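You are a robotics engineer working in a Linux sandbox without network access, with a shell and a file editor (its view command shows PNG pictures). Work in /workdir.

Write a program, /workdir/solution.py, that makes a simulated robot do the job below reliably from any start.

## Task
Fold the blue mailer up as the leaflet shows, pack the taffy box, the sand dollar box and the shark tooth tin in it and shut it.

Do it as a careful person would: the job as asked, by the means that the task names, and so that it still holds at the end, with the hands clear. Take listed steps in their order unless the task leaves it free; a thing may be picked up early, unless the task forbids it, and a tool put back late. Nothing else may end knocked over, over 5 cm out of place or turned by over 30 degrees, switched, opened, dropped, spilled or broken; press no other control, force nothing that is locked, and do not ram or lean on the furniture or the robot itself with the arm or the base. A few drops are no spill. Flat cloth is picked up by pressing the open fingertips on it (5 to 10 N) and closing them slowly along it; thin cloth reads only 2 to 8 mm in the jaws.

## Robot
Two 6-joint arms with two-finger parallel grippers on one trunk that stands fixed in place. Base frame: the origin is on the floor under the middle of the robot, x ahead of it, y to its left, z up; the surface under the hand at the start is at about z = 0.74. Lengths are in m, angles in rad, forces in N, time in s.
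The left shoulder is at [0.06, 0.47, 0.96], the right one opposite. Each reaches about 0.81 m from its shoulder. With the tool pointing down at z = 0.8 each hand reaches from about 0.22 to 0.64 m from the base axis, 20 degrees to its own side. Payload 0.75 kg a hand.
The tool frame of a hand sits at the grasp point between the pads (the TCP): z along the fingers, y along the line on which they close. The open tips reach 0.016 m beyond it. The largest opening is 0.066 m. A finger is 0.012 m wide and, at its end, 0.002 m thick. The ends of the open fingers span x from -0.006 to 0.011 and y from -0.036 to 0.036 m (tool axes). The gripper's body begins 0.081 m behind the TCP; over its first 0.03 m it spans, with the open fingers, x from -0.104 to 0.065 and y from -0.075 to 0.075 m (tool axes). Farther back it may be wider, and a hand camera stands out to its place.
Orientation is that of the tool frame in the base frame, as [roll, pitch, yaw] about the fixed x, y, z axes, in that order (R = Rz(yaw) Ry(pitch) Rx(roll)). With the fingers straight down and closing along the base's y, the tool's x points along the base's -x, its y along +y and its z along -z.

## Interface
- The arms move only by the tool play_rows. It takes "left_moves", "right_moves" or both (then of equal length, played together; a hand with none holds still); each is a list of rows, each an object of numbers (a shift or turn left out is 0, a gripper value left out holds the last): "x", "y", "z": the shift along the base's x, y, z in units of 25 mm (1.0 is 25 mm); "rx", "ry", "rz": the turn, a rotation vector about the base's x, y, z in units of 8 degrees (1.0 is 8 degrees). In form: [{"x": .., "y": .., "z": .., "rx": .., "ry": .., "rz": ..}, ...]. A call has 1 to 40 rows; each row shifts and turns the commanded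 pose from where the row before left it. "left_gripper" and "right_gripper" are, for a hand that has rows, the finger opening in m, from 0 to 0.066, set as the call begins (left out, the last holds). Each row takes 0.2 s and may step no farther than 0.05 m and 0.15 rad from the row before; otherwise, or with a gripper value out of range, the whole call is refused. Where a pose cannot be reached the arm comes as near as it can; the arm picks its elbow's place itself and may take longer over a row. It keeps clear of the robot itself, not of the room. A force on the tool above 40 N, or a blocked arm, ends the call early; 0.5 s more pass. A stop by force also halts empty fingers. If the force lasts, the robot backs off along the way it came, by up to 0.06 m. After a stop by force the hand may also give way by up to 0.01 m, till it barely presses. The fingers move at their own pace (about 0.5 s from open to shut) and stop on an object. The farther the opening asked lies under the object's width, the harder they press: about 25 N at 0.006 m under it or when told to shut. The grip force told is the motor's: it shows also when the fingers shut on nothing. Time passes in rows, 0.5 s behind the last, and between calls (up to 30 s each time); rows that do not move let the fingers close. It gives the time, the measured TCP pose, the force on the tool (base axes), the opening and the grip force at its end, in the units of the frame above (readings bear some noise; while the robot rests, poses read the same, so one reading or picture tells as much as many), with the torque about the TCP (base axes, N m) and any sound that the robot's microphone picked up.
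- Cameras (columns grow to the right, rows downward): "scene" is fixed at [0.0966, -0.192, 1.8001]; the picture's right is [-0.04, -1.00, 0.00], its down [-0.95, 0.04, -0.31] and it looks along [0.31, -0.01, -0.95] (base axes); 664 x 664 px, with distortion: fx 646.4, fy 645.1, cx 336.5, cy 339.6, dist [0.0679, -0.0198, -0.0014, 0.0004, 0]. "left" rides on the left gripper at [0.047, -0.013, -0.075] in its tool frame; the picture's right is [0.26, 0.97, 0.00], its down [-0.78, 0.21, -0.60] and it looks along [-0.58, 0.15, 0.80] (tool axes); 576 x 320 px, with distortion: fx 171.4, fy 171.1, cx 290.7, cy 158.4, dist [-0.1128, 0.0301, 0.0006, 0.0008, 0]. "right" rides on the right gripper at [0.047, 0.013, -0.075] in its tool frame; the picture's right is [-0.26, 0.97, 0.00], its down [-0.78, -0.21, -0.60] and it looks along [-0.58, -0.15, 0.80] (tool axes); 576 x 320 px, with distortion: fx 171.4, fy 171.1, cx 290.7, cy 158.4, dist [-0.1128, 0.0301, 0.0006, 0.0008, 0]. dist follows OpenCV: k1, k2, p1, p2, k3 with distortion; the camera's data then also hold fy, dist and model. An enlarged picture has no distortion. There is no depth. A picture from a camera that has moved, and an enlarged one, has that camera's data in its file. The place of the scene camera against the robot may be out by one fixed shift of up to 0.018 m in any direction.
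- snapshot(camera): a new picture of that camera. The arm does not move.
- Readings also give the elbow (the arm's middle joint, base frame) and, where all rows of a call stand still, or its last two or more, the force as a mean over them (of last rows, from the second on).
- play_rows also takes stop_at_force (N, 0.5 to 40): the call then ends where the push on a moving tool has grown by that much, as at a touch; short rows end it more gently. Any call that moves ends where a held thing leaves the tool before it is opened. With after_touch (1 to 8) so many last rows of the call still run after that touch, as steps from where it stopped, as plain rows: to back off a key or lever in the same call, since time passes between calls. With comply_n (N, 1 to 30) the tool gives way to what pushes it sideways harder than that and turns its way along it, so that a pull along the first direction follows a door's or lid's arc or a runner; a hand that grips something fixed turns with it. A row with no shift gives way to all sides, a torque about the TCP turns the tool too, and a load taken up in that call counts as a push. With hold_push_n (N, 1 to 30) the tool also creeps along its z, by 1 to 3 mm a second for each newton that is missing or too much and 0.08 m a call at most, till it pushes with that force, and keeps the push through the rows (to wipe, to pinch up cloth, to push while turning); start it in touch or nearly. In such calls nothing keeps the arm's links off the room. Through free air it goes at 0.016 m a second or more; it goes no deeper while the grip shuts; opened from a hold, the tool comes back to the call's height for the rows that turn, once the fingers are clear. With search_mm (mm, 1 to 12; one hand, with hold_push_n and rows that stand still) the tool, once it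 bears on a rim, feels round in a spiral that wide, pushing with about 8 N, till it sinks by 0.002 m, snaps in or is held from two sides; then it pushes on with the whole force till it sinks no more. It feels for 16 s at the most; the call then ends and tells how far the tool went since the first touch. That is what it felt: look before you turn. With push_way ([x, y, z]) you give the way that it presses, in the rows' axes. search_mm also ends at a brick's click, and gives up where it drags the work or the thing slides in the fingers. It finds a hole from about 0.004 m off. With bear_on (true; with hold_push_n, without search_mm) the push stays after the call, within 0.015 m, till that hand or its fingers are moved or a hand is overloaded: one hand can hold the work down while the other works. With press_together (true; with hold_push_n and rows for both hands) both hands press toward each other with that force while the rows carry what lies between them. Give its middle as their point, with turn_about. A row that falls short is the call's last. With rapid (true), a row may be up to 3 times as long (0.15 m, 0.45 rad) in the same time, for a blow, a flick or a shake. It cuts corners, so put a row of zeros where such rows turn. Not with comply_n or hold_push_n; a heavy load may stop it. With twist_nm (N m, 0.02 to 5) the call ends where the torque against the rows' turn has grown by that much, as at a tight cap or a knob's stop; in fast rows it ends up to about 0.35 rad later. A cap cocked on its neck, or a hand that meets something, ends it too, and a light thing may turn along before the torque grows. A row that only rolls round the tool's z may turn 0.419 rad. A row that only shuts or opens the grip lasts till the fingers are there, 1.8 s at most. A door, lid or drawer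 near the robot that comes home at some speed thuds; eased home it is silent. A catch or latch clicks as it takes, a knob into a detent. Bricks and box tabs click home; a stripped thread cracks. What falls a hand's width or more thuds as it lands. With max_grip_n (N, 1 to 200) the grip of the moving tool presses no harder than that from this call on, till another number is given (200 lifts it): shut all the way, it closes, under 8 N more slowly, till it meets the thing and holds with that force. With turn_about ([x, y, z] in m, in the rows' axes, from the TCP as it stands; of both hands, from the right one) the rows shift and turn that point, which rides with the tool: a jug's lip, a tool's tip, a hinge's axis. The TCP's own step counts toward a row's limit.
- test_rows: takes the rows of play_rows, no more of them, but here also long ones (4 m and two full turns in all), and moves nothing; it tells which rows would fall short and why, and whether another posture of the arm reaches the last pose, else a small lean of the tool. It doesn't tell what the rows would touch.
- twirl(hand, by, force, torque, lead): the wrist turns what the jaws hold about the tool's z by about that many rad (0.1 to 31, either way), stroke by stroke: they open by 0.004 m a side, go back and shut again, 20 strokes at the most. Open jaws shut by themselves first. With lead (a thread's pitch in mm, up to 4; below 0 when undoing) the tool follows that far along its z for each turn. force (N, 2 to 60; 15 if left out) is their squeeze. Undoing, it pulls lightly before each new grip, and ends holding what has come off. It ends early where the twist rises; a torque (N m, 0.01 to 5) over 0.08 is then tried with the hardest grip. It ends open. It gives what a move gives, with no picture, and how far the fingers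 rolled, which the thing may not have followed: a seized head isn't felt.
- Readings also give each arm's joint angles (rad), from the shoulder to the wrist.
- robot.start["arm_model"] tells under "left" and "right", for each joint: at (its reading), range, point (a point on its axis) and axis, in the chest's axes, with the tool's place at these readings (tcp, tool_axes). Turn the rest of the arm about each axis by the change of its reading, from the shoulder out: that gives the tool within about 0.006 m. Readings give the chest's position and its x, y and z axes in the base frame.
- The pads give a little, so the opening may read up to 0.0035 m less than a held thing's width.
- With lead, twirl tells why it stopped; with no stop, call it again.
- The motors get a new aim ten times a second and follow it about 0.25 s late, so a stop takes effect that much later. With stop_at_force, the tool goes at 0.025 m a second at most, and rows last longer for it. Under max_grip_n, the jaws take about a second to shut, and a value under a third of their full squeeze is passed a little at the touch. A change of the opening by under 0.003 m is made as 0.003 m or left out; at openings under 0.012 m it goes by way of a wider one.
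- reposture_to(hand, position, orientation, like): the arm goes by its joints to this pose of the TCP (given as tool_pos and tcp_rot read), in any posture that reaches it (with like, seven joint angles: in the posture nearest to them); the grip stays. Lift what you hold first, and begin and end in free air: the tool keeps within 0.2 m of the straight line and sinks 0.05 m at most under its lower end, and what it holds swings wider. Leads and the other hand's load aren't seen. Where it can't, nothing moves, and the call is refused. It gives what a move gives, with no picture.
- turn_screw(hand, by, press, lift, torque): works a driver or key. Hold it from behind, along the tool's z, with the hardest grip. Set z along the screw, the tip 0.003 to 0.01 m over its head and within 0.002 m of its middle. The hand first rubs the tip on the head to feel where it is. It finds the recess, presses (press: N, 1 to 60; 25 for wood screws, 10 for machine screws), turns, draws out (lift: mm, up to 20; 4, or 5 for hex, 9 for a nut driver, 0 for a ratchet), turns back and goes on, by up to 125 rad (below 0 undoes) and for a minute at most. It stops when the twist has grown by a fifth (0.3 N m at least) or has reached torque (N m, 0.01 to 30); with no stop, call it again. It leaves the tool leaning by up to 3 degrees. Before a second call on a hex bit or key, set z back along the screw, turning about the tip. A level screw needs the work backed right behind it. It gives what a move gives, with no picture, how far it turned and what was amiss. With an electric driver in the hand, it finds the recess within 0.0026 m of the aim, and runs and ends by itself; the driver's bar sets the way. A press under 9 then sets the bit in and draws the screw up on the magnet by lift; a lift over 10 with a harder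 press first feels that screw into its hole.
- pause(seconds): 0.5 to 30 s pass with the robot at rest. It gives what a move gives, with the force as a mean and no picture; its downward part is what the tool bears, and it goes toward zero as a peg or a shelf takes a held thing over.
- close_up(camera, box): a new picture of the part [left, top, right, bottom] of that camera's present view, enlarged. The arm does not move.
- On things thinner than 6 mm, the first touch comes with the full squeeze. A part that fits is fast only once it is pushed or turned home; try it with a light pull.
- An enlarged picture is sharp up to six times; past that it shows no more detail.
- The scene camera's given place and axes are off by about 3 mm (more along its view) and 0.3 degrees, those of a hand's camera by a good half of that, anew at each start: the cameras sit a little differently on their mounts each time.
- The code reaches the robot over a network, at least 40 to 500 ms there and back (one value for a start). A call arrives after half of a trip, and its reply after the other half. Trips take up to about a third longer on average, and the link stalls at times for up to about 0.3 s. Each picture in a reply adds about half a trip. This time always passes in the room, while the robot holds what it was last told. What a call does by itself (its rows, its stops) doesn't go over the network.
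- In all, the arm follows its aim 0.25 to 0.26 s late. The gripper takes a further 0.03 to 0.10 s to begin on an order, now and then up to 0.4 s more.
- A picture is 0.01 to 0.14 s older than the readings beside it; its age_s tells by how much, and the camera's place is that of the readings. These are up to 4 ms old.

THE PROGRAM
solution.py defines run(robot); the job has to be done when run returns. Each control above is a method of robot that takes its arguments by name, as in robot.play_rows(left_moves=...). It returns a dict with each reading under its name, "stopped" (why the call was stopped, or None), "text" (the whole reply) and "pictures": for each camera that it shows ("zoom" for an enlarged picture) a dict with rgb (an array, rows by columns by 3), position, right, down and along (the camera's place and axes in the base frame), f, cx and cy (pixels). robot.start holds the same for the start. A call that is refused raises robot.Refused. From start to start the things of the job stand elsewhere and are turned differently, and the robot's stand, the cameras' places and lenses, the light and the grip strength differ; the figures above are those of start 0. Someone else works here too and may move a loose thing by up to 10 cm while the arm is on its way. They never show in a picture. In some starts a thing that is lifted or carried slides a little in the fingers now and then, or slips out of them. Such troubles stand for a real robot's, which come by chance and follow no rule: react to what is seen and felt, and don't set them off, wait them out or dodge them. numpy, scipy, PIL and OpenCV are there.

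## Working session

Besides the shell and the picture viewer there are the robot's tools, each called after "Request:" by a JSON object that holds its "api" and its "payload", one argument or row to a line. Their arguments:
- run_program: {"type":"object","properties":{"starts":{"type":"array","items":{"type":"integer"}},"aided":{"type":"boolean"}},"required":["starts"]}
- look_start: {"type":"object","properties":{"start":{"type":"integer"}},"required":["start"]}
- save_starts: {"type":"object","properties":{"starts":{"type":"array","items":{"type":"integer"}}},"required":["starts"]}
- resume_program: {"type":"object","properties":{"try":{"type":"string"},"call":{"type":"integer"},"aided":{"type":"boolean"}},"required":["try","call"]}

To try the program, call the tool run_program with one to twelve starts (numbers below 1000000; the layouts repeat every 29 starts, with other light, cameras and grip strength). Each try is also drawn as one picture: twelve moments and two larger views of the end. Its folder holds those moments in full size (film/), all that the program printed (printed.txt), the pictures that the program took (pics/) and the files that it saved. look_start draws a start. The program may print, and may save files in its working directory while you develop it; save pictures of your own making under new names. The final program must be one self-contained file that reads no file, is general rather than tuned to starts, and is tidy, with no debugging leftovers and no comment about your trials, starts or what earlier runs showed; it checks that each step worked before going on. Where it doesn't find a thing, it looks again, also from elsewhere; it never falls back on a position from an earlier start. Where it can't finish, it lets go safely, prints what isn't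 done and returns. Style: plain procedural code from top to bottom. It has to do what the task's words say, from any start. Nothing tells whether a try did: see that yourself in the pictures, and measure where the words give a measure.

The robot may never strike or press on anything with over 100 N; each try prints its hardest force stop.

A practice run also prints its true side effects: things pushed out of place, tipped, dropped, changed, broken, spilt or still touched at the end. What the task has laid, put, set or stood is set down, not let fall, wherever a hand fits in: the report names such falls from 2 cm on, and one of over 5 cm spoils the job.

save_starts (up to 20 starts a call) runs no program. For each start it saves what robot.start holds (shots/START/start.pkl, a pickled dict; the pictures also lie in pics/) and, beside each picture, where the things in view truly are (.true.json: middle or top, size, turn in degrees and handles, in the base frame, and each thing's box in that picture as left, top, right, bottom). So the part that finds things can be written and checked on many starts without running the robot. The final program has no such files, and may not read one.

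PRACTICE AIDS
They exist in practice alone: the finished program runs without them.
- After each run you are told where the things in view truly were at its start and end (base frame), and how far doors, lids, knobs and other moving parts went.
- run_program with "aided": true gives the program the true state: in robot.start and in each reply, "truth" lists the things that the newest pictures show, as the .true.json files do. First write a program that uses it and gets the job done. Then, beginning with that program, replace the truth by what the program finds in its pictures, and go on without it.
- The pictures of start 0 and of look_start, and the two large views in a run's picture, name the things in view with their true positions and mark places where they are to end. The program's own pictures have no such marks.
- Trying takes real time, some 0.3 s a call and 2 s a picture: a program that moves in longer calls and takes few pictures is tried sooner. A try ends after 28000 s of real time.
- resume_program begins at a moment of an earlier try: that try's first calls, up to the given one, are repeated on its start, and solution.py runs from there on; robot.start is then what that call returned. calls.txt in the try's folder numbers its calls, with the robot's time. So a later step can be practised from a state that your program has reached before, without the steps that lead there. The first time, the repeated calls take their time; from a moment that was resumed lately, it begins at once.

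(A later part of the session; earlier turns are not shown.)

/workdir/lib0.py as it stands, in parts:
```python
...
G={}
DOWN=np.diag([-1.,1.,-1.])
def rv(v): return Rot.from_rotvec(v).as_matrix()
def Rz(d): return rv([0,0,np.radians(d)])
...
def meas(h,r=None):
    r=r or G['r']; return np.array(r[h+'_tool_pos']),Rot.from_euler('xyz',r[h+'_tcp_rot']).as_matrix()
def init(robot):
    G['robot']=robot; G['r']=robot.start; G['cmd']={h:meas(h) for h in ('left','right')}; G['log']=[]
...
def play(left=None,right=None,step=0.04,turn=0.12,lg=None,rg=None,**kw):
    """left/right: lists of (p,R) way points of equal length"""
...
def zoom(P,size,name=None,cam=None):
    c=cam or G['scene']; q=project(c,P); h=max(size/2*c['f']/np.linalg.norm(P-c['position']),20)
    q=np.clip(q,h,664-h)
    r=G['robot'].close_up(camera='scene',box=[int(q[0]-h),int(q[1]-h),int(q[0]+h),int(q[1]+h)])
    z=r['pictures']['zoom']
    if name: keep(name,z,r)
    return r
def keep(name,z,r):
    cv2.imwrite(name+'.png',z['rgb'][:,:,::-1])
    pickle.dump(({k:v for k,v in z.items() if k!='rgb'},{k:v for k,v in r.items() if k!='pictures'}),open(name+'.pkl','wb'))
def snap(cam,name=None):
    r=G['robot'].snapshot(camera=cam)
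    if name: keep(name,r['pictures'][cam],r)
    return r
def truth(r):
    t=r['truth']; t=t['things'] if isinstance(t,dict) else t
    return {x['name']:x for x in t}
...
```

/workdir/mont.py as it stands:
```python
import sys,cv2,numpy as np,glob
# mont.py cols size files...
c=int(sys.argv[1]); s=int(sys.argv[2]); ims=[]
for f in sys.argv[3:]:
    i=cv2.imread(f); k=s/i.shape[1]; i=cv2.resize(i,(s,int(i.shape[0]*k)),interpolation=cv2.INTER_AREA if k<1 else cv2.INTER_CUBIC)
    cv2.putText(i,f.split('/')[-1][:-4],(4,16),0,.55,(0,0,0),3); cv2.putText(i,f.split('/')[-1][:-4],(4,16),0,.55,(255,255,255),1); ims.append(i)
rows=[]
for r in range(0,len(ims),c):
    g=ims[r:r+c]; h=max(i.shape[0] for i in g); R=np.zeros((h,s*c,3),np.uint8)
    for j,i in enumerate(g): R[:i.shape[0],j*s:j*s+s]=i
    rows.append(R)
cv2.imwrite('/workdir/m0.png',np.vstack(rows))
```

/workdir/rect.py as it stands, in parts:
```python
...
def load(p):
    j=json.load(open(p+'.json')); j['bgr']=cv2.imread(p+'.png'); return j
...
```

Request:
{"api": "run_program", "payload": {
  "starts": [12],
  "aided": true
}}

```text
start 12: the program ran to its end; ended at 63 s after 63 calls; force stops 1, the hardest at 54 N; side effects: none; picture: runs/004_start12/film.png
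truly, at the start (base frame, m): blue mailer middle [0.296, 0.047, 0.741], turned -63.0 degrees; taffy box middle [0.592, 0.244, 0.748], turned 80.0 degrees; blue mailer inside top [0.3, 0.049, 0.743], turned -63.0 degrees; sand dollar box middle [0.388, -0.417, 0.748], turned 104.0 degrees; shark tooth tin middle [0.583, -0.136, 0.748], turned -14.0 degrees; blue mailer left back ear middle [0.317, 0.179, 0.741], turned to 0.0 degrees (shut 90.0, open 0.0); blue mailer back wall middle [0.368, 0.084, 0.741], turned to -0.0 degrees (shut 90.0, open 0.0); blue mailer left outer wall middle [0.242, 0.151, 0.741], turned to -0.0 degrees (shut 90.0, open 0.0); blue mailer left lid wing middle [0.393, 0.207, 0.741], turned to 0.0 degrees (shut 90.0, open 0.0); blue mailer lid middle [0.438, 0.12, 0.741], turned to -0.0 degrees (shut 90.0, open 0.0); blue mailer left wall top middle [0.227, 0.18, 0.741], turned to -0.0 degrees (shut 90.0, open 0.0); blue mailer left inner wall middle [0.213, 0.208, 0.741], turned to -0.0 degrees (shut 90.0, open 0.0); blue mailer left front ear middle [0.177, 0.106, 0.741], turned to -0.0 degrees (shut 90.0, open 0.0); blue mailer front wall middle [0.225, 0.01, 0.741], turned to 0.0 degrees (shut 90.0, open 0.0); blue mailer right back ear middle [0.416, -0.012, 0.741], turned to 0.0 degrees (shut 90.0, open 0.0); blue mailer tuck flap middle [0.505, 0.155, 0.741], turned to -0.0 degrees (shut 90.0, open 0.0)
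truly, at the end (base frame, m): blue mailer middle [0.296, 0.047, 0.741], turned -63.0 degrees; taffy box middle [0.592, 0.244, 0.748], turned 80.0 degrees; blue mailer inside top [0.3, 0.049, 0.743], turned -63.0 degrees; sand dollar box middle [0.388, -0.417, 0.748], turned 104.0 degrees; shark tooth tin middle [0.583, -0.136, 0.748], turned -14.0 degrees; blue mailer right inner wall middle [0.38, -0.114, 0.741], turned to -0.0 degrees (shut 90.0, open 0.0); blue mailer right wall top middle [0.365, -0.086, 0.741], turned to -0.0 degrees (shut 90.0, open 0.0); blue mailer right front ear middle [0.276, -0.085, 0.741], turned to -0.0 degrees (shut 90.0, open 0.0); blue mailer left back ear middle [0.317, 0.179, 0.741], turned to 0.0 degrees (shut 90.0, open 0.0); blue mailer back wall middle [0.368, 0.084, 0.741], turned to -0.0 degrees (shut 90.0, open 0.0); blue mailer right outer wall middle [0.351, -0.057, 0.741], turned to -0.0 degrees (shut 90.0, open 0.0); blue mailer left outer wall middle [0.242, 0.151, 0.741], turned to -0.0 degrees (shut 90.0, open 0.0); leaflet middle [0.661, -0.401, 0.873], turned -86.0 degrees; blue mailer left lid wing middle [0.393, 0.207, 0.741], turned to 0.0 degrees (shut 90.0, open 0.0); blue mailer lid middle [0.438, 0.12, 0.741], turned to -0.0 degrees (shut 90.0, open 0.0); blue mailer left wall top middle [0.227, 0.18, 0.741], turned to -0.0 degrees (shut 90.0, open 0.0)
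truly, parts that move: blue mailer left back ear turns from 90 (shut) to 0 (open) degrees: 0 at the start, 0 to 0 on the way, 0 at the end; blue mailer back wall turns from 90 (shut) to 0 (open) degrees: -0 at the start, -0 to -0 on the way, -0 at the end; blue mailer left outer wall turns from 90 (shut) to 0 (open) degrees: -0 at the start, -0 to -0 on the way, -0 at the end; blue mailer left lid wing turns from 90 (shut) to 0 (open) degrees: 0 at the start, 0 to 0 on the way, 0 at the end; blue mailer lid turns from 90 (shut) to 0 (open) degrees: -0 at the start, -0 to -0 on the way, -0 at the end; blue mailer left wall top turns from 90 (shut) to 0 (open) degrees: -0 at the start, -0 to -0 on the way, -0 at the end; blue mailer left inner wall turns from 90 (shut) to 0 (open) degrees: -0 at the start, -0 to -0 on the way, -0 at the end; blue mailer left front ear turns from 90 (shut) to 0 (open) degrees: -0 at the start, -0 to -0 on the way, -0 at the end
```

```bash
cd /workdir; D=$(./L); cat $D/log.txt; python3 mont.py 3 600 $D/f?.png $D/g?.png $D/h?.png
```

```text
<class 'list'> [{'name': 'blue mailer', 'centre': [0.296, 0.047, 0.741], 'size': [0.176, 0.103, 0.003], 'yaw': -63.0, 'tilt': 0, 'foot_top_z': [0.74, 0.743]}, {'name': 'taffy box', 'centre': [0.592, 0.244, 0.748], 'size': [0.11, 0.045, 0.016], 'yaw': 80.0, 'tilt': 0, 'foot_top_z': [0.74, 0.756]}, {'name': 'blue ma
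a r t2.6 p [ 379.6 -330.6  806.9] err [-0.4 -0.6  6.9] rot [ 0.5 -0.1 -0.1] F [1.4, 1.7, 3.8] w 0.0659 
a r t3.5 p [ 379.5 -330.7  806.3] err [-0.5 -0.7  6.3] rot [0.5 0.  0.1] F [1.4, 1.6, 3.2] w 0.0659 
b r t8.0 p [ 375.6 -332.   803.6] err [-4.4 -2.   3.6] rot [ 0.5  1.7 -0.4] F [-6.6, -2.9, 2.1] w 0.0659 
c r t10.5 p [ 376.  -332.   804.1] err [-4.  -2.   4.1] rot [0.5 1.7 0.1] F [-6.9, -2.0, 2.2] w 0.0 
b r t14.9 p [ 378.8 -332.8  802. ] err [-1.2 -2.8  2. ] rot [0.4 0.3 0.1] F [7.1, 2.5, -1.3] w 0.0 
ax0 0.020 r t15.8 p [ 393.5 -332.6  803.3] err [-6.5 -2.6  3.3] rot [ 0.5  0.1 -0. ] F [-7.2, -2.9, 1.4] w 0.0 
ax0 0.022 r t16.8 p [ 396.3 -331.6  803.2] err [-5.7 -1.6  3.2] rot [0.5 0.  0.1] F [-8.3, -3.8, 1.9] w 0.0 
ax0 0.024 r t17.6 p [ 397.8 -331.8  803.5] err [-6.2 -1.8  3.5] rot [0.5 0.1 0.1] F [-9.1, -2.7, 1.9] w 0.0 
ax0 0.026 r t18.6 p [ 400.3 -331.4  802.4] err [-5.7 -1.4  2.4] rot [0.4 0.1 0.1] F [-8.1, -2.0, 1.8] w 0.0 
ax0 0.024 r t19.4 p [ 400.1 -331.6  802.4] err [-3.9 -1.6  2.4] rot [0.4 0.2 0.1] F [-2.6, -0.5, 0.3] w 0.0 
ax0 0.022 r t20.3 p [ 400.1 -331.6  802.4] err [-1.9 -1.6  2.4] rot [0.4 0.2 0.1] F [3.8, 2.0, -0.2] w 0.0 
ax0 0.020 r t21.2 p [ 398.6 -332.2  801.6] err [-1.4 -2.2  1.6] rot [0.3 0.4 0.1] F [5.4, 1.5, -0.9] w 0.0 
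ax0 0.018 r t22.1 p [ 396.  -332.5  800.2] err [-2.  -2.5  0.2] rot [0.2 0.6 0. ] F [6.5, 2.4, -3.1] w 0.0 
ax0 0.016 r t22.9 p [ 393.  -333.   798.7] err [-3.  -3.  -1.3] rot [0.1 0.9 0.1] F [9.4, 2.7, -5.5] w 0.0 
ax0 0.014 r t23.8 p [ 391.2 -333.6  798.1] err [-2.8 -3.6 -1.9] rot [0.1 0.9 0.1] F [8.9, 3.6, -5.2] w 0.0 
ax0 0.010 r t24.7 p [ 387.2 -333.2  798.1] err [-2.8 -3.2 -1.9] rot [0.1 0.9 0.1] F [10.4, 3.4, -5.1] w 0.0 
ax0 0.000 r t25.6 p [ 377.5 -332.4  798.9] err [-2.5 -2.4 -1.1] rot [0.1 0.9 0.1] F [8.3, 3.6, -5.1] w 0.0 
ax0 -0.020 r t26.5 p [ 358.3 -332.4  799.6] err [-1.7 -2.4 -0.4] rot [0.1 0.8 0.1] F [8.3, 4.6, -5.9] w 0.0 
ax0 0.000 r t27.4 p [ 374.5 -332.1  803.6] err [-5.5 -2.1  3.6] rot [0.5 0.  0. ] F [-7.1, -2.6, 1.8] w 0.0 
ax1 0.020 r t28.4 p [ 375.6 -313.1  804.5] err [-4.4 -3.1  4.5] rot [0.4 0.1 0.2] F [-7.1, -4.4, 2.4] w 0.0 
ax1 0.022 r t29.2 p [ 376.1 -311.7  803.8] err [-3.9 -3.7  3.8] rot [ 0.4  0.1 -0. ] F [-7.3, -4.4, 3.2] w 0.0 
ax1 0.024 r t30.1 p [ 376.1 -309.5  804.2] err [-3.9 -3.5  4.2] rot [0.4 0.  0.1] F [-6.2, -4.0, 1.9] w 0.0 
ax1 0.026 r t31.0 p [ 375.6 -307.9  803.7] err [-4.4 -3.9  3.7] rot [0.4 0.1 0.1] F [-6.9, -4.0, 1.7] w 0.0 
ax1 0.024 r t32.0 p [ 376.  -307.7  803.9] err [-4.  -1.7  3.9] rot [0.4 0.1 0.1] F [-5.5, -1.9, 0.3] w 0.0 
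ax1 0.022 r t32.9 p [ 376.7 -309.1  804. ] err [-3.3 -1.1  4. ] rot [ 0.4  0.1 -0. ] F [-2.6, -0.7, 1.0] w 0.0 
ax1 0.020 r t33.8 p [ 377.5 -310.8  803.8] err [-2.5 -0.8  3.8] rot [ 0.4  0.1 -0. ] F [1.2, 1.1, 0.7] w 0.0 
ax1 0.018 r t34.7 p [ 377.4 -312.5  803.2] err [-2.6 -0.5  3.2] rot [0.3 0.2 0.1] F [5.7, 4.4, 0.7] w 0.0 
ax1 0.016 r t35.6 p [ 378.3 -314.5  803.1] err [-1.7 -0.5  3.1] rot [0.4 0.1 0.1] F [4.1, 3.3, 0.3] w 0.0 
ax1 0.014 r t36.6 p [ 377.5 -317.1  802.4] err [-2.5 -1.1  2.4] rot [0.3 0.4 0.3] F [5.6, 3.8, -1.2] w 0.0 
ax1 0.010 r t37.5 p [ 376.8 -322.3  800.7] err [-3.2 -2.3  0.7] rot [0.4 0.7 0.2] F [7.3, 4.1, -3.7] w 0.0 
ax1 0.000 r t38.4 p [ 376.6 -331.9  798.7] err [-3.4 -1.9 -1.3] rot [0.3 0.9 0.1] F [8.7, 4.7, -5.4] w 0.0 
ax1 -0.020 r t39.3 p [ 377.2 -352.6  798.5] err [-2.8 -2.6 -1.5] rot [0.4 0.9 0.1] F [9.7, 3.1, -4.8] w 0.0 
ax1 0.000 r t40.2 p [ 373.9 -334.7  801. ] err [-6.1 -4.7  1. ] rot [0.5 0.5 0.3] F [-6.8, -2.5, -1.4] w 0.0 
ax2 0.020 r t41.1 p [ 372.1 -334.5  815.2] err [-7.9 -4.5 -4.8] rot [ 0.3  1.3 -0. ] F [-0.6, -0.7, -7.3] w 0.0 
ax2 0.022 r t42.0 p [ 372.4 -333.8  817.2] err [-7.6 -3.8 -4.8] rot [ 0.3  1.3 -0. ] F [0.2, -0.9, -7.8] w 0.0 
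ax2 0.024 r t42.9 p [ 372.4 -334.   819.6] err [-7.6 -4.  -4.4] rot [ 0.3  1.3 -0. ] F [0.8, 0.9, -7.3] w 0.0 
ax2 0.026 r t43.8 p [ 373.2 -333.6  821.9] err [-6.8 -3.6 -4.1] rot [0.3 1.3 0.1] F [0.6, -0.3, -7.2] w 0.0 
ax2 0.024 r t44.7 p [ 373.4 -333.5  822.3] err [-6.6 -3.5 -1.7] rot [0.3 1.2 0.1] F [-0.7, -0.6, -3.1] w 0.0 
ax2 0.022 r t45.6 p [ 374.7 -333.   822.5] err [-5.3 -3.   0.5] rot [0.5 0.9 0.1] F [-2.4, -1.8, -1.0] w 0.0 
ax2 0.020 r t46.5 p [ 375.7 -332.8  822.6] err [-4.3 -2.8  2.6] rot [0.6 0.6 0.1] F [-1.8, -0.8, 0.1] w 0.0 
ax2 0.018 r t47.4 p [ 377.2 -332.   822.6] err [-2.8 -2.   4.6] rot [0.7 0.3 0.1] F [-2.5, -1.2, 3.1] w 0.0 
ax2 0.016 r t48.3 p [ 378.  -331.7  821.7] err [-2.  -1.7  5.7] rot [0.8 0.1 0.1] F [-2.3, -1.7, 4.0] w 0.0 
ax2 0.014 r t49.3 p [ 378.8 -331.2  820.2] err [-1.2 -1.2  6.2] rot [ 0.9 -0.2  0.1] F [0.5, -0.4, 4.0] w 0.0 
ax2 0.010 r t50.2 p [ 379.1 -331.   816.7] err [-0.9 -1.   6.7] rot [ 0.9 -0.1  0.1] F [0.5, -0.4, 4.3] w 0.0 
ax2 0.000 r t51.1 p [ 379.2 -331.1  807.2] err [-0.8 -1.1  7.2] rot [ 0.9 -0.2 -0. ] F [2.0, 0.7, 4.7] w 0.0 
ax2 -0.020 r t52.0 p [ 379.6 -331.   788. ] err [-0.4 -1.   8. ] rot [ 0.9 -0.2 -0. ] F [1.0, 0.5, 4.8] w 0.0 
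ax2 0.000 r t52.9 p [ 373.7 -333.3  796.1] err [-6.3 -3.3 -3.9] rot [ 0.3  1.2 -0. ] F [0.2, -0.1, -7.9] w 0.0 
STOP stopped in row 2 (right hand): the force on the tool changed by as much as was asked; the commanded pose now lies on the row's line, as far along as the tool got
touch r t56.1 p [ 379.1 -331.1  755.7] err [-0.9 -1.1 25.7] rot [0.7 0.1 0.1] F [1.6, -0.2, -1.2] w 0.0 stopped in row 2 (right hand): the force on the tool changed by as much as was asked; the commanded pose now lies on the row's line, as far along as the tool got
clock: 56.1
left_tool_pos: [0.3297, 0.1262, 1.0088]
left_tcp_rot: [3.127, -0.009, 3.136]
left_contact_force: [-0.1, 0.6, 0.2]
left_wrist_torque: [0.0, -0.01, -0.03]
left_grip_width: 0.0659
left_finger_force: 0.1
left_joint angles: [0.908, 0.283, 0.0, 1.363, -0.002, 1.511, 0.901]
left_elbow: [0.1468, 0.359, 1.2311]
right_tool_pos: [0.3791, -0.3311, 0.7557]
right_tcp_rot: [3.129, -0.002, -3.14]
right_contact_force: [1.6, -0.2, -1.2]
right_wrist_torque: [0.05, -0.11, -0.01]
right_grip_width: 0.0
right_finger_force: 25.8
right_joint angles: [0.403, 0.442, 0.0, 2.115, 0.023, 0.583, 0.382]
right_elbow: [0.2282, -0.3989, 1.2059]
right joints allow a turn about the tool's z of: [2.618, -3.316]
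chest position: [0.0002, -0.0001, 0.9602]
chest axes: [[1.0, 0.0, 0.0], [0.0, 1.0, 0.0], [0.0, 0.0, 1.0]]
stopped in row 2 (right hand): the force on the tool changed by as much as was asked; the commanded pose now lies on the row's line, as far along as the tool got
still r t57.0 p [ 379.  -331.1  755.7] err [-1.  -1.1 25.7] rot [0.7 0.1 0.1] F [3.5, 1.5, -0.7] w 0.0 
press r t57.9 p [ 379.2 -331.   755.7] err [-0.8 -1.  28.7] rot [0.7 0.1 0.1] F [1.9, 0.9, 4.7] w 0.0 
press r t58.8 p [ 379.3 -331.1  755.5] err [-0.7 -1.1 31.5] rot [ 0.8 -0.1  0.1] F [-0.5, -0.7, 17.7] w 0.0 
press r t59.6 p [ 379.4 -331.1  755.5] err [-0.6 -1.1 34.5] rot [ 0.8 -0.1  0.1] F [-5.6, -3.9, 24.2] w 0.0 
press r t60.6 p [ 379.5 -331.2  755.4] err [-0.5 -1.2 37.4] rot [ 0.9 -0.2  0.1] F [-6.9, -3.7, 34.9] w 0.0 
STOP stopped in row 1 (right hand): the force on the tool passed its limit at 54 N (the readings are from after the stop); the commanded pose is now the measured one
press r t61.6 p [ 379.4 -329.7  755.9] err [-0.6  0.3 40.9] rot [ 1.  -0.3 -0.1] F [-1.2, -0.8, -0.4] w 0.0 stopped in row 1 (right hand): the force on the tool passed its limit at 54 N (the readings are from after the stop); the commanded pose is now the measured one
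up r t62.8 p [ 375.5 -331.9  807.1] err [-4.5 -1.9 32.1] rot [0.5 0.8 0.2] F [-0.1, -1.1, -6.3] w 0.0 
```

View /workdir/m0.png

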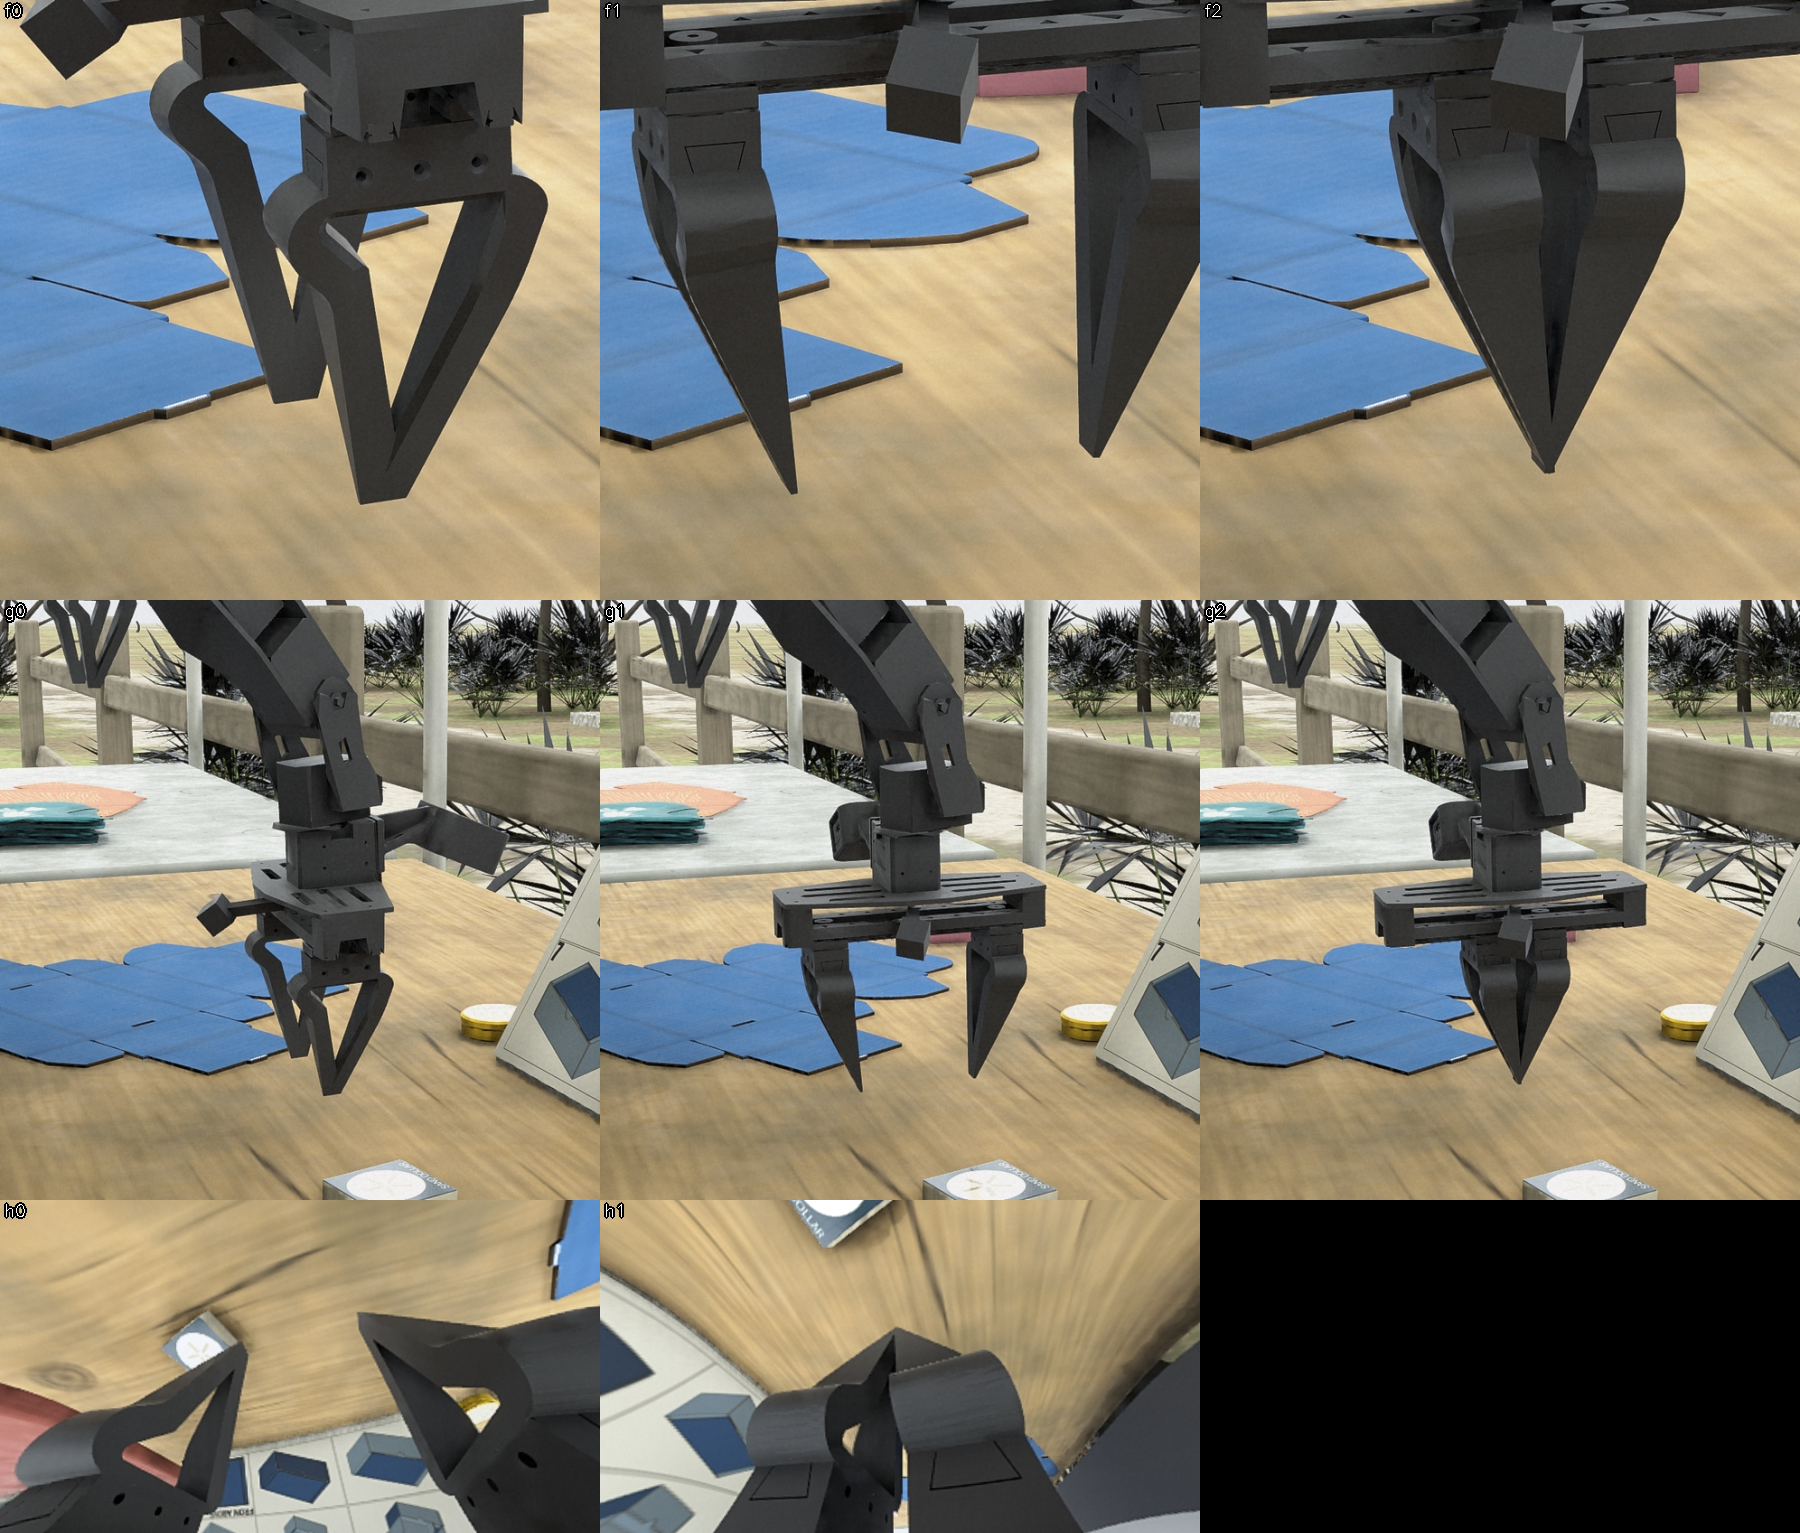

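```bash
cd /workdir
cat > kin.py <<'E'
def chain(model,q):
    """Tool pose and the joints' points and axes in the base frame"""
    R=np.eye(3); t=np.zeros(3); pts=[]; axs=[]
    for i,j in enumerate(JOINTS):
        a=np.array(model['axis'][j]); a=a/np.linalg.norm(a); p=np.array(model['point'][j])
        pts.append(R@p+t); axs.append(R@a)
        Q=rv(a*(q[i]-model['at'][j])); t=R@(p-Q@p)+t; R=R@Q
    T=np.array(model['tool_axes']); 
    return R@model['tcp']+t+CHEST, R@T.T, np.array(pts)+CHEST, np.array(axs)
JOINTS=[0,1,3,4,5,6]; CHEST=np.array([0,0,.96])
E
python3 - <<'E'
exec(open('/workdir/lib0.py').read()); exec(open('/workdir/kin.py').read())
for s in (0,1,5):
  d=pickle.load(open(f'/workdir/shots/{s}/start.pkl','rb'))
  for h in ('left','right'):
    m=d['arm_model'][h]
    p,R,P,A=chain(m,np.zeros(6))
    if s<2: print(h,p,R.round(4).tolist()); print(P.round(4).tolist()); print(A.round(3).tolist())
    q=np.array(d[h+'_joint angles'])[JOINTS]; p,R,_,_=chain(m,q); pm,Rm=meas(h,d); print(p-pm,Rot.from_matrix(R@Rm.T).as_rotvec())
    c=d['pictures'][h]; print(Rm.T@(c['position']-pm), (Rm.T@np.array([c['right'],c['down'],c['along']]).T).T.round(4).tolist(), c['f'],c['cx'],c['cy'])
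d=pickle.load(open(f'/workdir/shots/28/start.pkl','rb')); print(d['chest position'])
E
```

```text
left [0.1197 0.4699 1.7598] [[1.0, 0.0008, -0.0007], [-0.0009, 1.0, -0.0], [0.0006, 0.0001, 1.0]]
[[0.06, 0.47, 0.912], [0.06, 0.47, 0.96], [0.1196, 0.47, 1.2601], [0.1197, 0.47, 1.46], [0.1196, 0.47, 1.5601], [0.1197, 0.47, 1.6648]]
[[0.0, 0.0, -1.0], [0.0, 1.0, 0.0], [0.0, 1.0, -0.0], [-0.0, 0.0, -1.0], [0.0, 1.0, 0.0], [-0.0, 0.0, -1.0]]
[-0.0006 -0.      0.0003] [-0.0002  0.0013 -0.002 ]
[ 0.0469 -0.0132 -0.0757] [[0.2571, 0.9664, 0.0001], [-0.7755, 0.2064, -0.5967], [-0.5765, 0.1534, 0.8024]] 171.4 290.7 158.4
right [ 0.1196 -0.47    1.7598] [[1.0, -0.0007, -0.0006], [0.0007, 1.0, 0.0], [0.0006, -0.0001, 1.0]]
[[0.06, -0.47, 0.9119], [0.06, -0.47, 0.96], [0.1195, -0.47, 1.26], [0.1196, -0.47, 1.4601], [0.1196, -0.47, 1.56], [0.1196, -0.47, 1.6648]]
[[0.0, 0.0, 1.0], [-0.0, 1.0, 0.0], [-0.0, 1.0, -0.0], [0.0, -0.0, 1.0], [0.0, 1.0, -0.0], [0.0, 0.0, 1.0]]
[-0.0001  0.0005  0.    ] [-0.0004 -0.0001  0.0003]
[ 0.0472  0.0131 -0.0762] [[-0.2558, 0.9667, 0.0002], [-0.7754, -0.2051, -0.5974], [-0.5774, -0.1531, 0.802]] 171.4 290.7 158.4
left [0.1195 0.4701 1.7598] [[1.0, 0.0009, -0.0008], [-0.0009, 1.0, 0.0], [0.0007, -0.0, 1.0]]
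[[0.06, 0.47, 0.912], [0.06, 0.47, 0.96], [0.1195, 0.47, 1.26], [0.1195, 0.47, 1.46], [0.1195, 0.47, 1.56], [0.1195, 0.4701, 1.6647]]
[[0.0, 0.0, -1.0], [0.0, 1.0, 0.0], [0.0, 1.0, -0.0], [-0.0, -0.0, -1.0], [0.0, 1.0, 0.0], [-0.0, -0.0, -1.0]]
[0.0004 0.0006 0.0001] [ 0.0015 -0.0008  0.0011]
[ 0.0465 -0.0121 -0.0756] [[0.2556, 0.9668, -0.0012], [-0.7766, 0.2046, -0.5957], [-0.5756, 0.1532, 0.8032]] 171.4 290.7 158.4
right [ 0.1195 -0.4699  1.7597] [[1.0, -0.0008, -0.0008], [0.0008, 1.0, 0.0], [0.0008, 0.0, 1.0]]
[[0.06, -0.47, 0.9119], [0.06, -0.47, 0.96], [0.1196, -0.47, 1.26], [0.1195, -0.47, 1.4599], [0.1196, -0.47, 1.56], [0.1196, -0.47, 1.6647]]
[[0.0, 0.0, 1.0], [-0.0, 1.0, 0.0], [-0.0, 1.0, -0.0], [0.0, -0.0, 1.0], [-0.0, 1.0, 0.0], [0.0, 0.0, 1.0]]
[-0.0002  0.0006 -0.0003] [-0.0001  0.001   0.0016]
[ 0.0471  0.0121 -0.0761] [[-0.2563, 0.9666, 0.0001], [-0.7769, -0.2059, -0.5949], [-0.5751, -0.1526, 0.8038]] 171.4 290.7 158.4
[-0.0002  0.0003 -0.    ] [0.0013 0.0004 0.0015]
[ 0.047  -0.0131 -0.0757] [[0.2556, 0.9668, -0.0005], [-0.7769, 0.2051, -0.5953], [-0.5755, 0.1526, 0.8034]] 171.4 290.7 158.4
[-0.0005  0.0002 -0.0004] [-0.0023  0.0014  0.0004]
[ 0.0475  0.0126 -0.0761] [[-0.2561, 0.9666, 0.0011], [-0.7765, -0.2051, -0.5959], [-0.5757, -0.1535, 0.8031]] 171.4 290.7 158.4
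[-0.0002, -0.0001, 0.9599]
```

```bash
cd /workdir; cat > kin.py <<'E'
SIDE={'left':1,'right':-1}
UPPER=np.hypot(.0596,.3); BEND=np.arctan2(.0596,.3)
QLO=np.array([-3.05,-1.81,.035,-3.05,-1.83,-3.05]); QHI=np.array([3.05,1.22,3.10,3.05,2.19,3.05])
def joints(h,r):
    q=np.array(r[h+'_joint angles'])[[0,1,3,4,5,6]]; q[[0,3,5]]*=-SIDE[h]; return q
def fk(h,q,full=False):
    p=np.array([.06,.47*SIDE[h],.96]); R=np.eye(3); P=[]; A=[]
    for a,x,d in zip((2,1,1,2,1,2),q,([0,0,0],[.0596,0,.3],[0,0,.2],[0,0,.1],[0,0,.105],[0,0,.095])):
        P.append(p); A.append(R[:,a]); R=R@rv(np.eye(3)[a]*x); p=p+R@d
    return (p,R,np.array(P),np.array(A)) if full else (p,R)
def ik(h,p,R,near=None):
    W=p-.2*R[:,2]-[.06,.47*SIDE[h],.96]; r=np.hypot(W[0],W[1]); d=np.linalg.norm(W)
    if d>UPPER+.3-1e-4: return None
    q1=np.arctan2(W[1],W[0]); g=np.arctan2(r,W[2])
    a=np.arccos((UPPER**2+d*d-.09)/(2*UPPER*d)); b=np.arccos((.09+d*d-UPPER**2)/(.6*d))
    q2=g-a-BEND; q3=g+b-q2
    M=(rv([0,0,q1])@rv([0,q2+q3,0])).T@R
    q=np.array([q1,q2,q3,np.arctan2(M[1,2],M[0,2]),np.arccos(np.clip(M[2,2],-1,1)),np.arctan2(M[2,1],-M[2,0])])
    if near is not None:
        o=q+[0,0,0,np.pi,-2*q[4],np.pi]
        for c in (q,o): c[[3,5]]=near[[3,5]]+(c[[3,5]]-near[[3,5]]+np.pi)%(2*np.pi)-np.pi
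        if np.abs(o-near).sum()<np.abs(q-near).sum(): q=o
    return q
def aim(z,x):
    z=np.array(z,float); z/=np.linalg.norm(z); x=np.array(x,float); x=x-z*(x@z); x/=np.linalg.norm(x)
    return np.array([x,np.cross(z,x),z]).T
E
cat > e2.py <<'E'
def run(robot):
    init(robot); G['scene']=robot.start['pictures']['scene']
    T=truth(robot.start)['blue mailer']; c=np.array(T['centre']); M=Rz(T['yaw'])
    rng=np.random.default_rng(1)
    home={h:(np.array([.35,.36*SIDE[h],.98]),DOWN) for h in SIDE}
    play(left=[home['left']],right=[home['right']])
    zoom(c+M@[0,.07,0],.5,'scene')
    for h in SIDE:
        s=SIDE[h]; n=0
        while n<22:
            p=c+M@[rng.uniform(-.1,.1)-s*.04,rng.uniform(-.02,.16),rng.uniform(.05,.13)]
            R=Rz(-s*rng.uniform(-15,75)); t=rng.uniform(0,40); a=rng.uniform(0,2*np.pi)
            R=rv(np.radians(t)*np.array([np.cos(a),np.sin(a),0]))@R@DOWN
            q=ik(h,p,R)
            if q is None or q[4]<.45 or q[4]>2 or abs(q[3])>1.4 or abs(q[5])>2.3 or (p-.2*R[:,2])[0]<.28: continue
            play(**{h:[(p,R),(p,R),(p,R)]}); r=snap(h)
            r['cmd']=G['cmd'][h]; keep('%s%02d'%(h,n),r['pictures'][h],r); n+=1
        play(**{h:[(p+[0,0,.08],None),home[h]]})
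E
cat lib0.py kin.py e2.py > solution.py
```

```text
(no output)
```

Request:
{"api": "run_program", "payload": {
  "starts": [9,16],
  "aided": true
}}

```text
start 9: the program ran to its end; ended at 154 s after 92 calls; force stops 0; side effects: none; picture: runs/005_start9/film.png
truly, at the start (base frame, m): blue mailer middle [0.362, 0.032, 0.741], turned -91.0 degrees; taffy box middle [0.652, 0.281, 0.748], turned 78.0 degrees; blue mailer inside top [0.366, 0.032, 0.743], turned -91.0 degrees; sand dollar box middle [0.52, -0.211, 0.748], turned -166.0 degrees; shark tooth tin middle [0.434, -0.257, 0.748], turned 108.0 degrees; blue mailer right inner wall middle [0.359, -0.15, 0.741], turned to -0.0 degrees (shut 90.0, open 0.0); blue mailer right wall top middle [0.36, -0.118, 0.741], turned to -0.0 degrees (shut 90.0, open 0.0); blue mailer right outer wall middle [0.36, -0.086, 0.741], turned to -0.0 degrees (shut 90.0, open 0.0); blue mailer right front ear middle [0.281, -0.075, 0.741], turned to -0.0 degrees (shut 90.0, open 0.0); blue mailer right back ear middle [0.439, -0.077, 0.741], turned to 0.0 degrees (shut 90.0, open 0.0); blue mailer left front ear middle [0.284, 0.14, 0.741], turned to -0.0 degrees (shut 90.0, open 0.0); blue mailer front wall middle [0.281, 0.033, 0.741], turned to 0.0 degrees (shut 90.0, open 0.0); blue mailer left outer wall middle [0.363, 0.149, 0.741], turned to -0.0 degrees (shut 90.0, open 0.0); blue mailer left wall top middle [0.364, 0.182, 0.741], turned to -0.0 degrees (shut 90.0, open 0.0); blue mailer right lid wing middle [0.52, -0.068, 0.741], turned to 0.0 degrees (shut 90.0, open 0.0); blue mailer left inner wall middle [0.364, 0.213, 0.741], turned to -0.0 degrees (shut 90.0, open 0.0)
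truly, at the end (base frame, m): blue mailer middle [0.362, 0.032, 0.741], turned -91.0 degrees; taffy box middle [0.652, 0.281, 0.748], turned 78.0 degrees; blue mailer inside top [0.366, 0.032, 0.743], turned -91.0 degrees; sand dollar box middle [0.52, -0.211, 0.748], turned -166.0 degrees; shark tooth tin middle [0.434, -0.257, 0.748], turned 108.0 degrees; blue mailer left inner wall middle [0.364, 0.213, 0.741], turned to -0.0 degrees (shut 90.0, open 0.0); blue mailer left wall top middle [0.364, 0.182, 0.741], turned to -0.0 degrees (shut 90.0, open 0.0); blue mailer right inner wall middle [0.359, -0.15, 0.741], turned to -0.0 degrees (shut 90.0, open 0.0); blue mailer left outer wall middle [0.363, 0.149, 0.741], turned to -0.0 degrees (shut 90.0, open 0.0); blue mailer left front ear middle [0.284, 0.14, 0.741], turned to -0.0 degrees (shut 90.0, open 0.0); blue mailer right wall top middle [0.36, -0.118, 0.741], turned to -0.0 degrees (shut 90.0, open 0.0); blue mailer left back ear middle [0.442, 0.138, 0.741], turned to 0.0 degrees (shut 90.0, open 0.0); blue mailer right outer wall middle [0.36, -0.086, 0.741], turned to -0.0 degrees (shut 90.0, open 0.0); blue mailer left lid wing middle [0.523, 0.128, 0.741], turned to 0.0 degrees (shut 90.0, open 0.0); blue mailer right front ear middle [0.281, -0.075, 0.741], turned to -0.0 degrees (shut 90.0, open 0.0); blue mailer right back ear middle [0.439, -0.077, 0.741], turned to 0.0 degrees (shut 90.0, open 0.0)
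truly, parts that move: blue mailer right inner wall turns from 90 (shut) to 0 (open) degrees: -0 at the start, -0 to -0 on the way, -0 at the end; blue mailer right wall top turns from 90 (shut) to 0 (open) degrees: -0 at the start, -0 to -0 on the way, -0 at the end; blue mailer right outer wall turns from 90 (shut) to 0 (open) degrees: -0 at the start, -0 to -0 on the way, -0 at the end; blue mailer right front ear turns from 90 (shut) to 0 (open) degrees: -0 at the start, -0 to -0 on the way, -0 at the end; blue mailer right back ear turns from 90 (shut) to 0 (open) degrees: 0 at the start, 0 to 0 on the way, 0 at the end; blue mailer left front ear turns from 90 (shut) to 0 (open) degrees: -0 at the start, -0 to -0 on the way, -0 at the end; blue mailer front wall turns from 90 (shut) to 0 (open) degrees: 0 at the start, 0 to 0 on the way, 0 at the end; blue mailer left outer wall turns from 90 (shut) to 0 (open) degrees: -0 at the start, -0 to -0 on the way, -0 at the end

start 16: the program ran to its end; ended at 145 s after 92 calls; force stops 0; side effects: none; picture: runs/005_start16/film.png
truly, at the start (base frame, m): blue mailer middle [0.371, -0.011, 0.741], turned -85.0 degrees; taffy box middle [0.487, 0.23, 0.748], turned 107.0 degrees; blue mailer inside top [0.375, -0.011, 0.743], turned -85.0 degrees; sand dollar box middle [0.391, -0.309, 0.748], turned -140.0 degrees; shark tooth tin middle [0.523, -0.211, 0.748], turned 101.0 degrees; blue mailer left front ear middle [0.284, 0.089, 0.741], turned to -0.0 degrees (shut 90.0, open 0.0); blue mailer front wall middle [0.292, -0.018, 0.741], turned to 0.0 degrees (shut 90.0, open 0.0); blue mailer left outer wall middle [0.362, 0.106, 0.741], turned to -0.0 degrees (shut 90.0, open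 0.0); blue mailer right inner wall middle [0.387, -0.192, 0.741], turned to -0.0 degrees (shut 90.0, open 0.0); blue mailer left wall top middle [0.359, 0.138, 0.741], turned to -0.0 degrees (shut 90.0, open 0.0); blue mailer right wall top middle [0.384, -0.16, 0.741], turned to -0.0 degrees (shut 90.0, open 0.0); blue mailer left inner wall middle [0.356, 0.17, 0.741], turned to -0.0 degrees (shut 90.0, open 0.0); blue mailer right outer wall middle [0.381, -0.128, 0.741], turned to -0.0 degrees (shut 90.0, open 0.0); blue mailer right front ear middle [0.302, -0.125, 0.741], turned to -0.0 degrees (shut 90.0, open 0.0); blue mailer left back ear middle [0.441, 0.103, 0.741], turned to 0.0 degrees (shut 90.0, open 0.0); blue mailer back wall middle [0.452, -0.004, 0.741], turned to -0.0 degrees (shut 90.0, open 0.0)
truly, at the end (base frame, m): blue mailer middle [0.371, -0.011, 0.741], turned -85.0 degrees; taffy box middle [0.487, 0.23, 0.748], turned 107.0 degrees; blue mailer inside top [0.375, -0.011, 0.743], turned -85.0 degrees; sand dollar box middle [0.391, -0.309, 0.748], turned -140.0 degrees; shark tooth tin middle [0.523, -0.211, 0.748], turned 101.0 degrees; blue mailer right inner wall middle [0.387, -0.192, 0.741], turned to -0.0 degrees (shut 90.0, open 0.0); blue mailer left inner wall middle [0.356, 0.17, 0.741], turned to -0.0 degrees (shut 90.0, open 0.0); blue mailer right wall top middle [0.384, -0.16, 0.741], turned to -0.0 degrees (shut 90.0, open 0.0); blue mailer left wall top middle [0.359, 0.138, 0.741], turned to -0.0 degrees (shut 90.0, open 0.0); blue mailer right outer wall middle [0.381, -0.128, 0.741], turned to -0.0 degrees (shut 90.0, open 0.0); blue mailer right front ear middle [0.302, -0.125, 0.741], turned to -0.0 degrees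 (shut 90.0, open 0.0); blue mailer left outer wall middle [0.362, 0.106, 0.741], turned to -0.0 degrees (shut 90.0, open 0.0); blue mailer right back ear middle [0.459, -0.112, 0.741], turned to 0.0 degrees (shut 90.0, open 0.0); blue mailer left back ear middle [0.441, 0.103, 0.741], turned to 0.0 degrees (shut 90.0, open 0.0); blue mailer left front ear middle [0.284, 0.089, 0.741], turned to -0.0 degrees (shut 90.0, open 0.0); leaflet middle [0.708, -0.421, 0.873], turned -89.0 degrees
truly, parts that move: blue mailer left front ear turns from 90 (shut) to 0 (open) degrees: -0 at the start, -0 to -0 on the way, -0 at the end; blue mailer front wall turns from 90 (shut) to 0 (open) degrees: 0 at the start, 0 to 0 on the way, 0 at the end; blue mailer left outer wall turns from 90 (shut) to 0 (open) degrees: -0 at the start, -0 to -0 on the way, -0 at the end; blue mailer right inner wall turns from 90 (shut) to 0 (open) degrees: -0 at the start, -0 to -0 on the way, -0 at the end; blue mailer left wall top turns from 90 (shut) to 0 (open) degrees: -0 at the start, -0 to -0 on the way, -0 at the end; blue mailer right wall top turns from 90 (shut) to 0 (open) degrees: -0 at the start, -0 to -0 on the way, -0 at the end; blue mailer left inner wall turns from 90 (shut) to 0 (open) degrees: -0 at the start, -0 to -0 on the way, -0 at the end; blue mailer right outer wall turns from 90 (shut) to 0 (open) degrees: -0 at the start, -0 to -0 on the way, -0 at the end
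```

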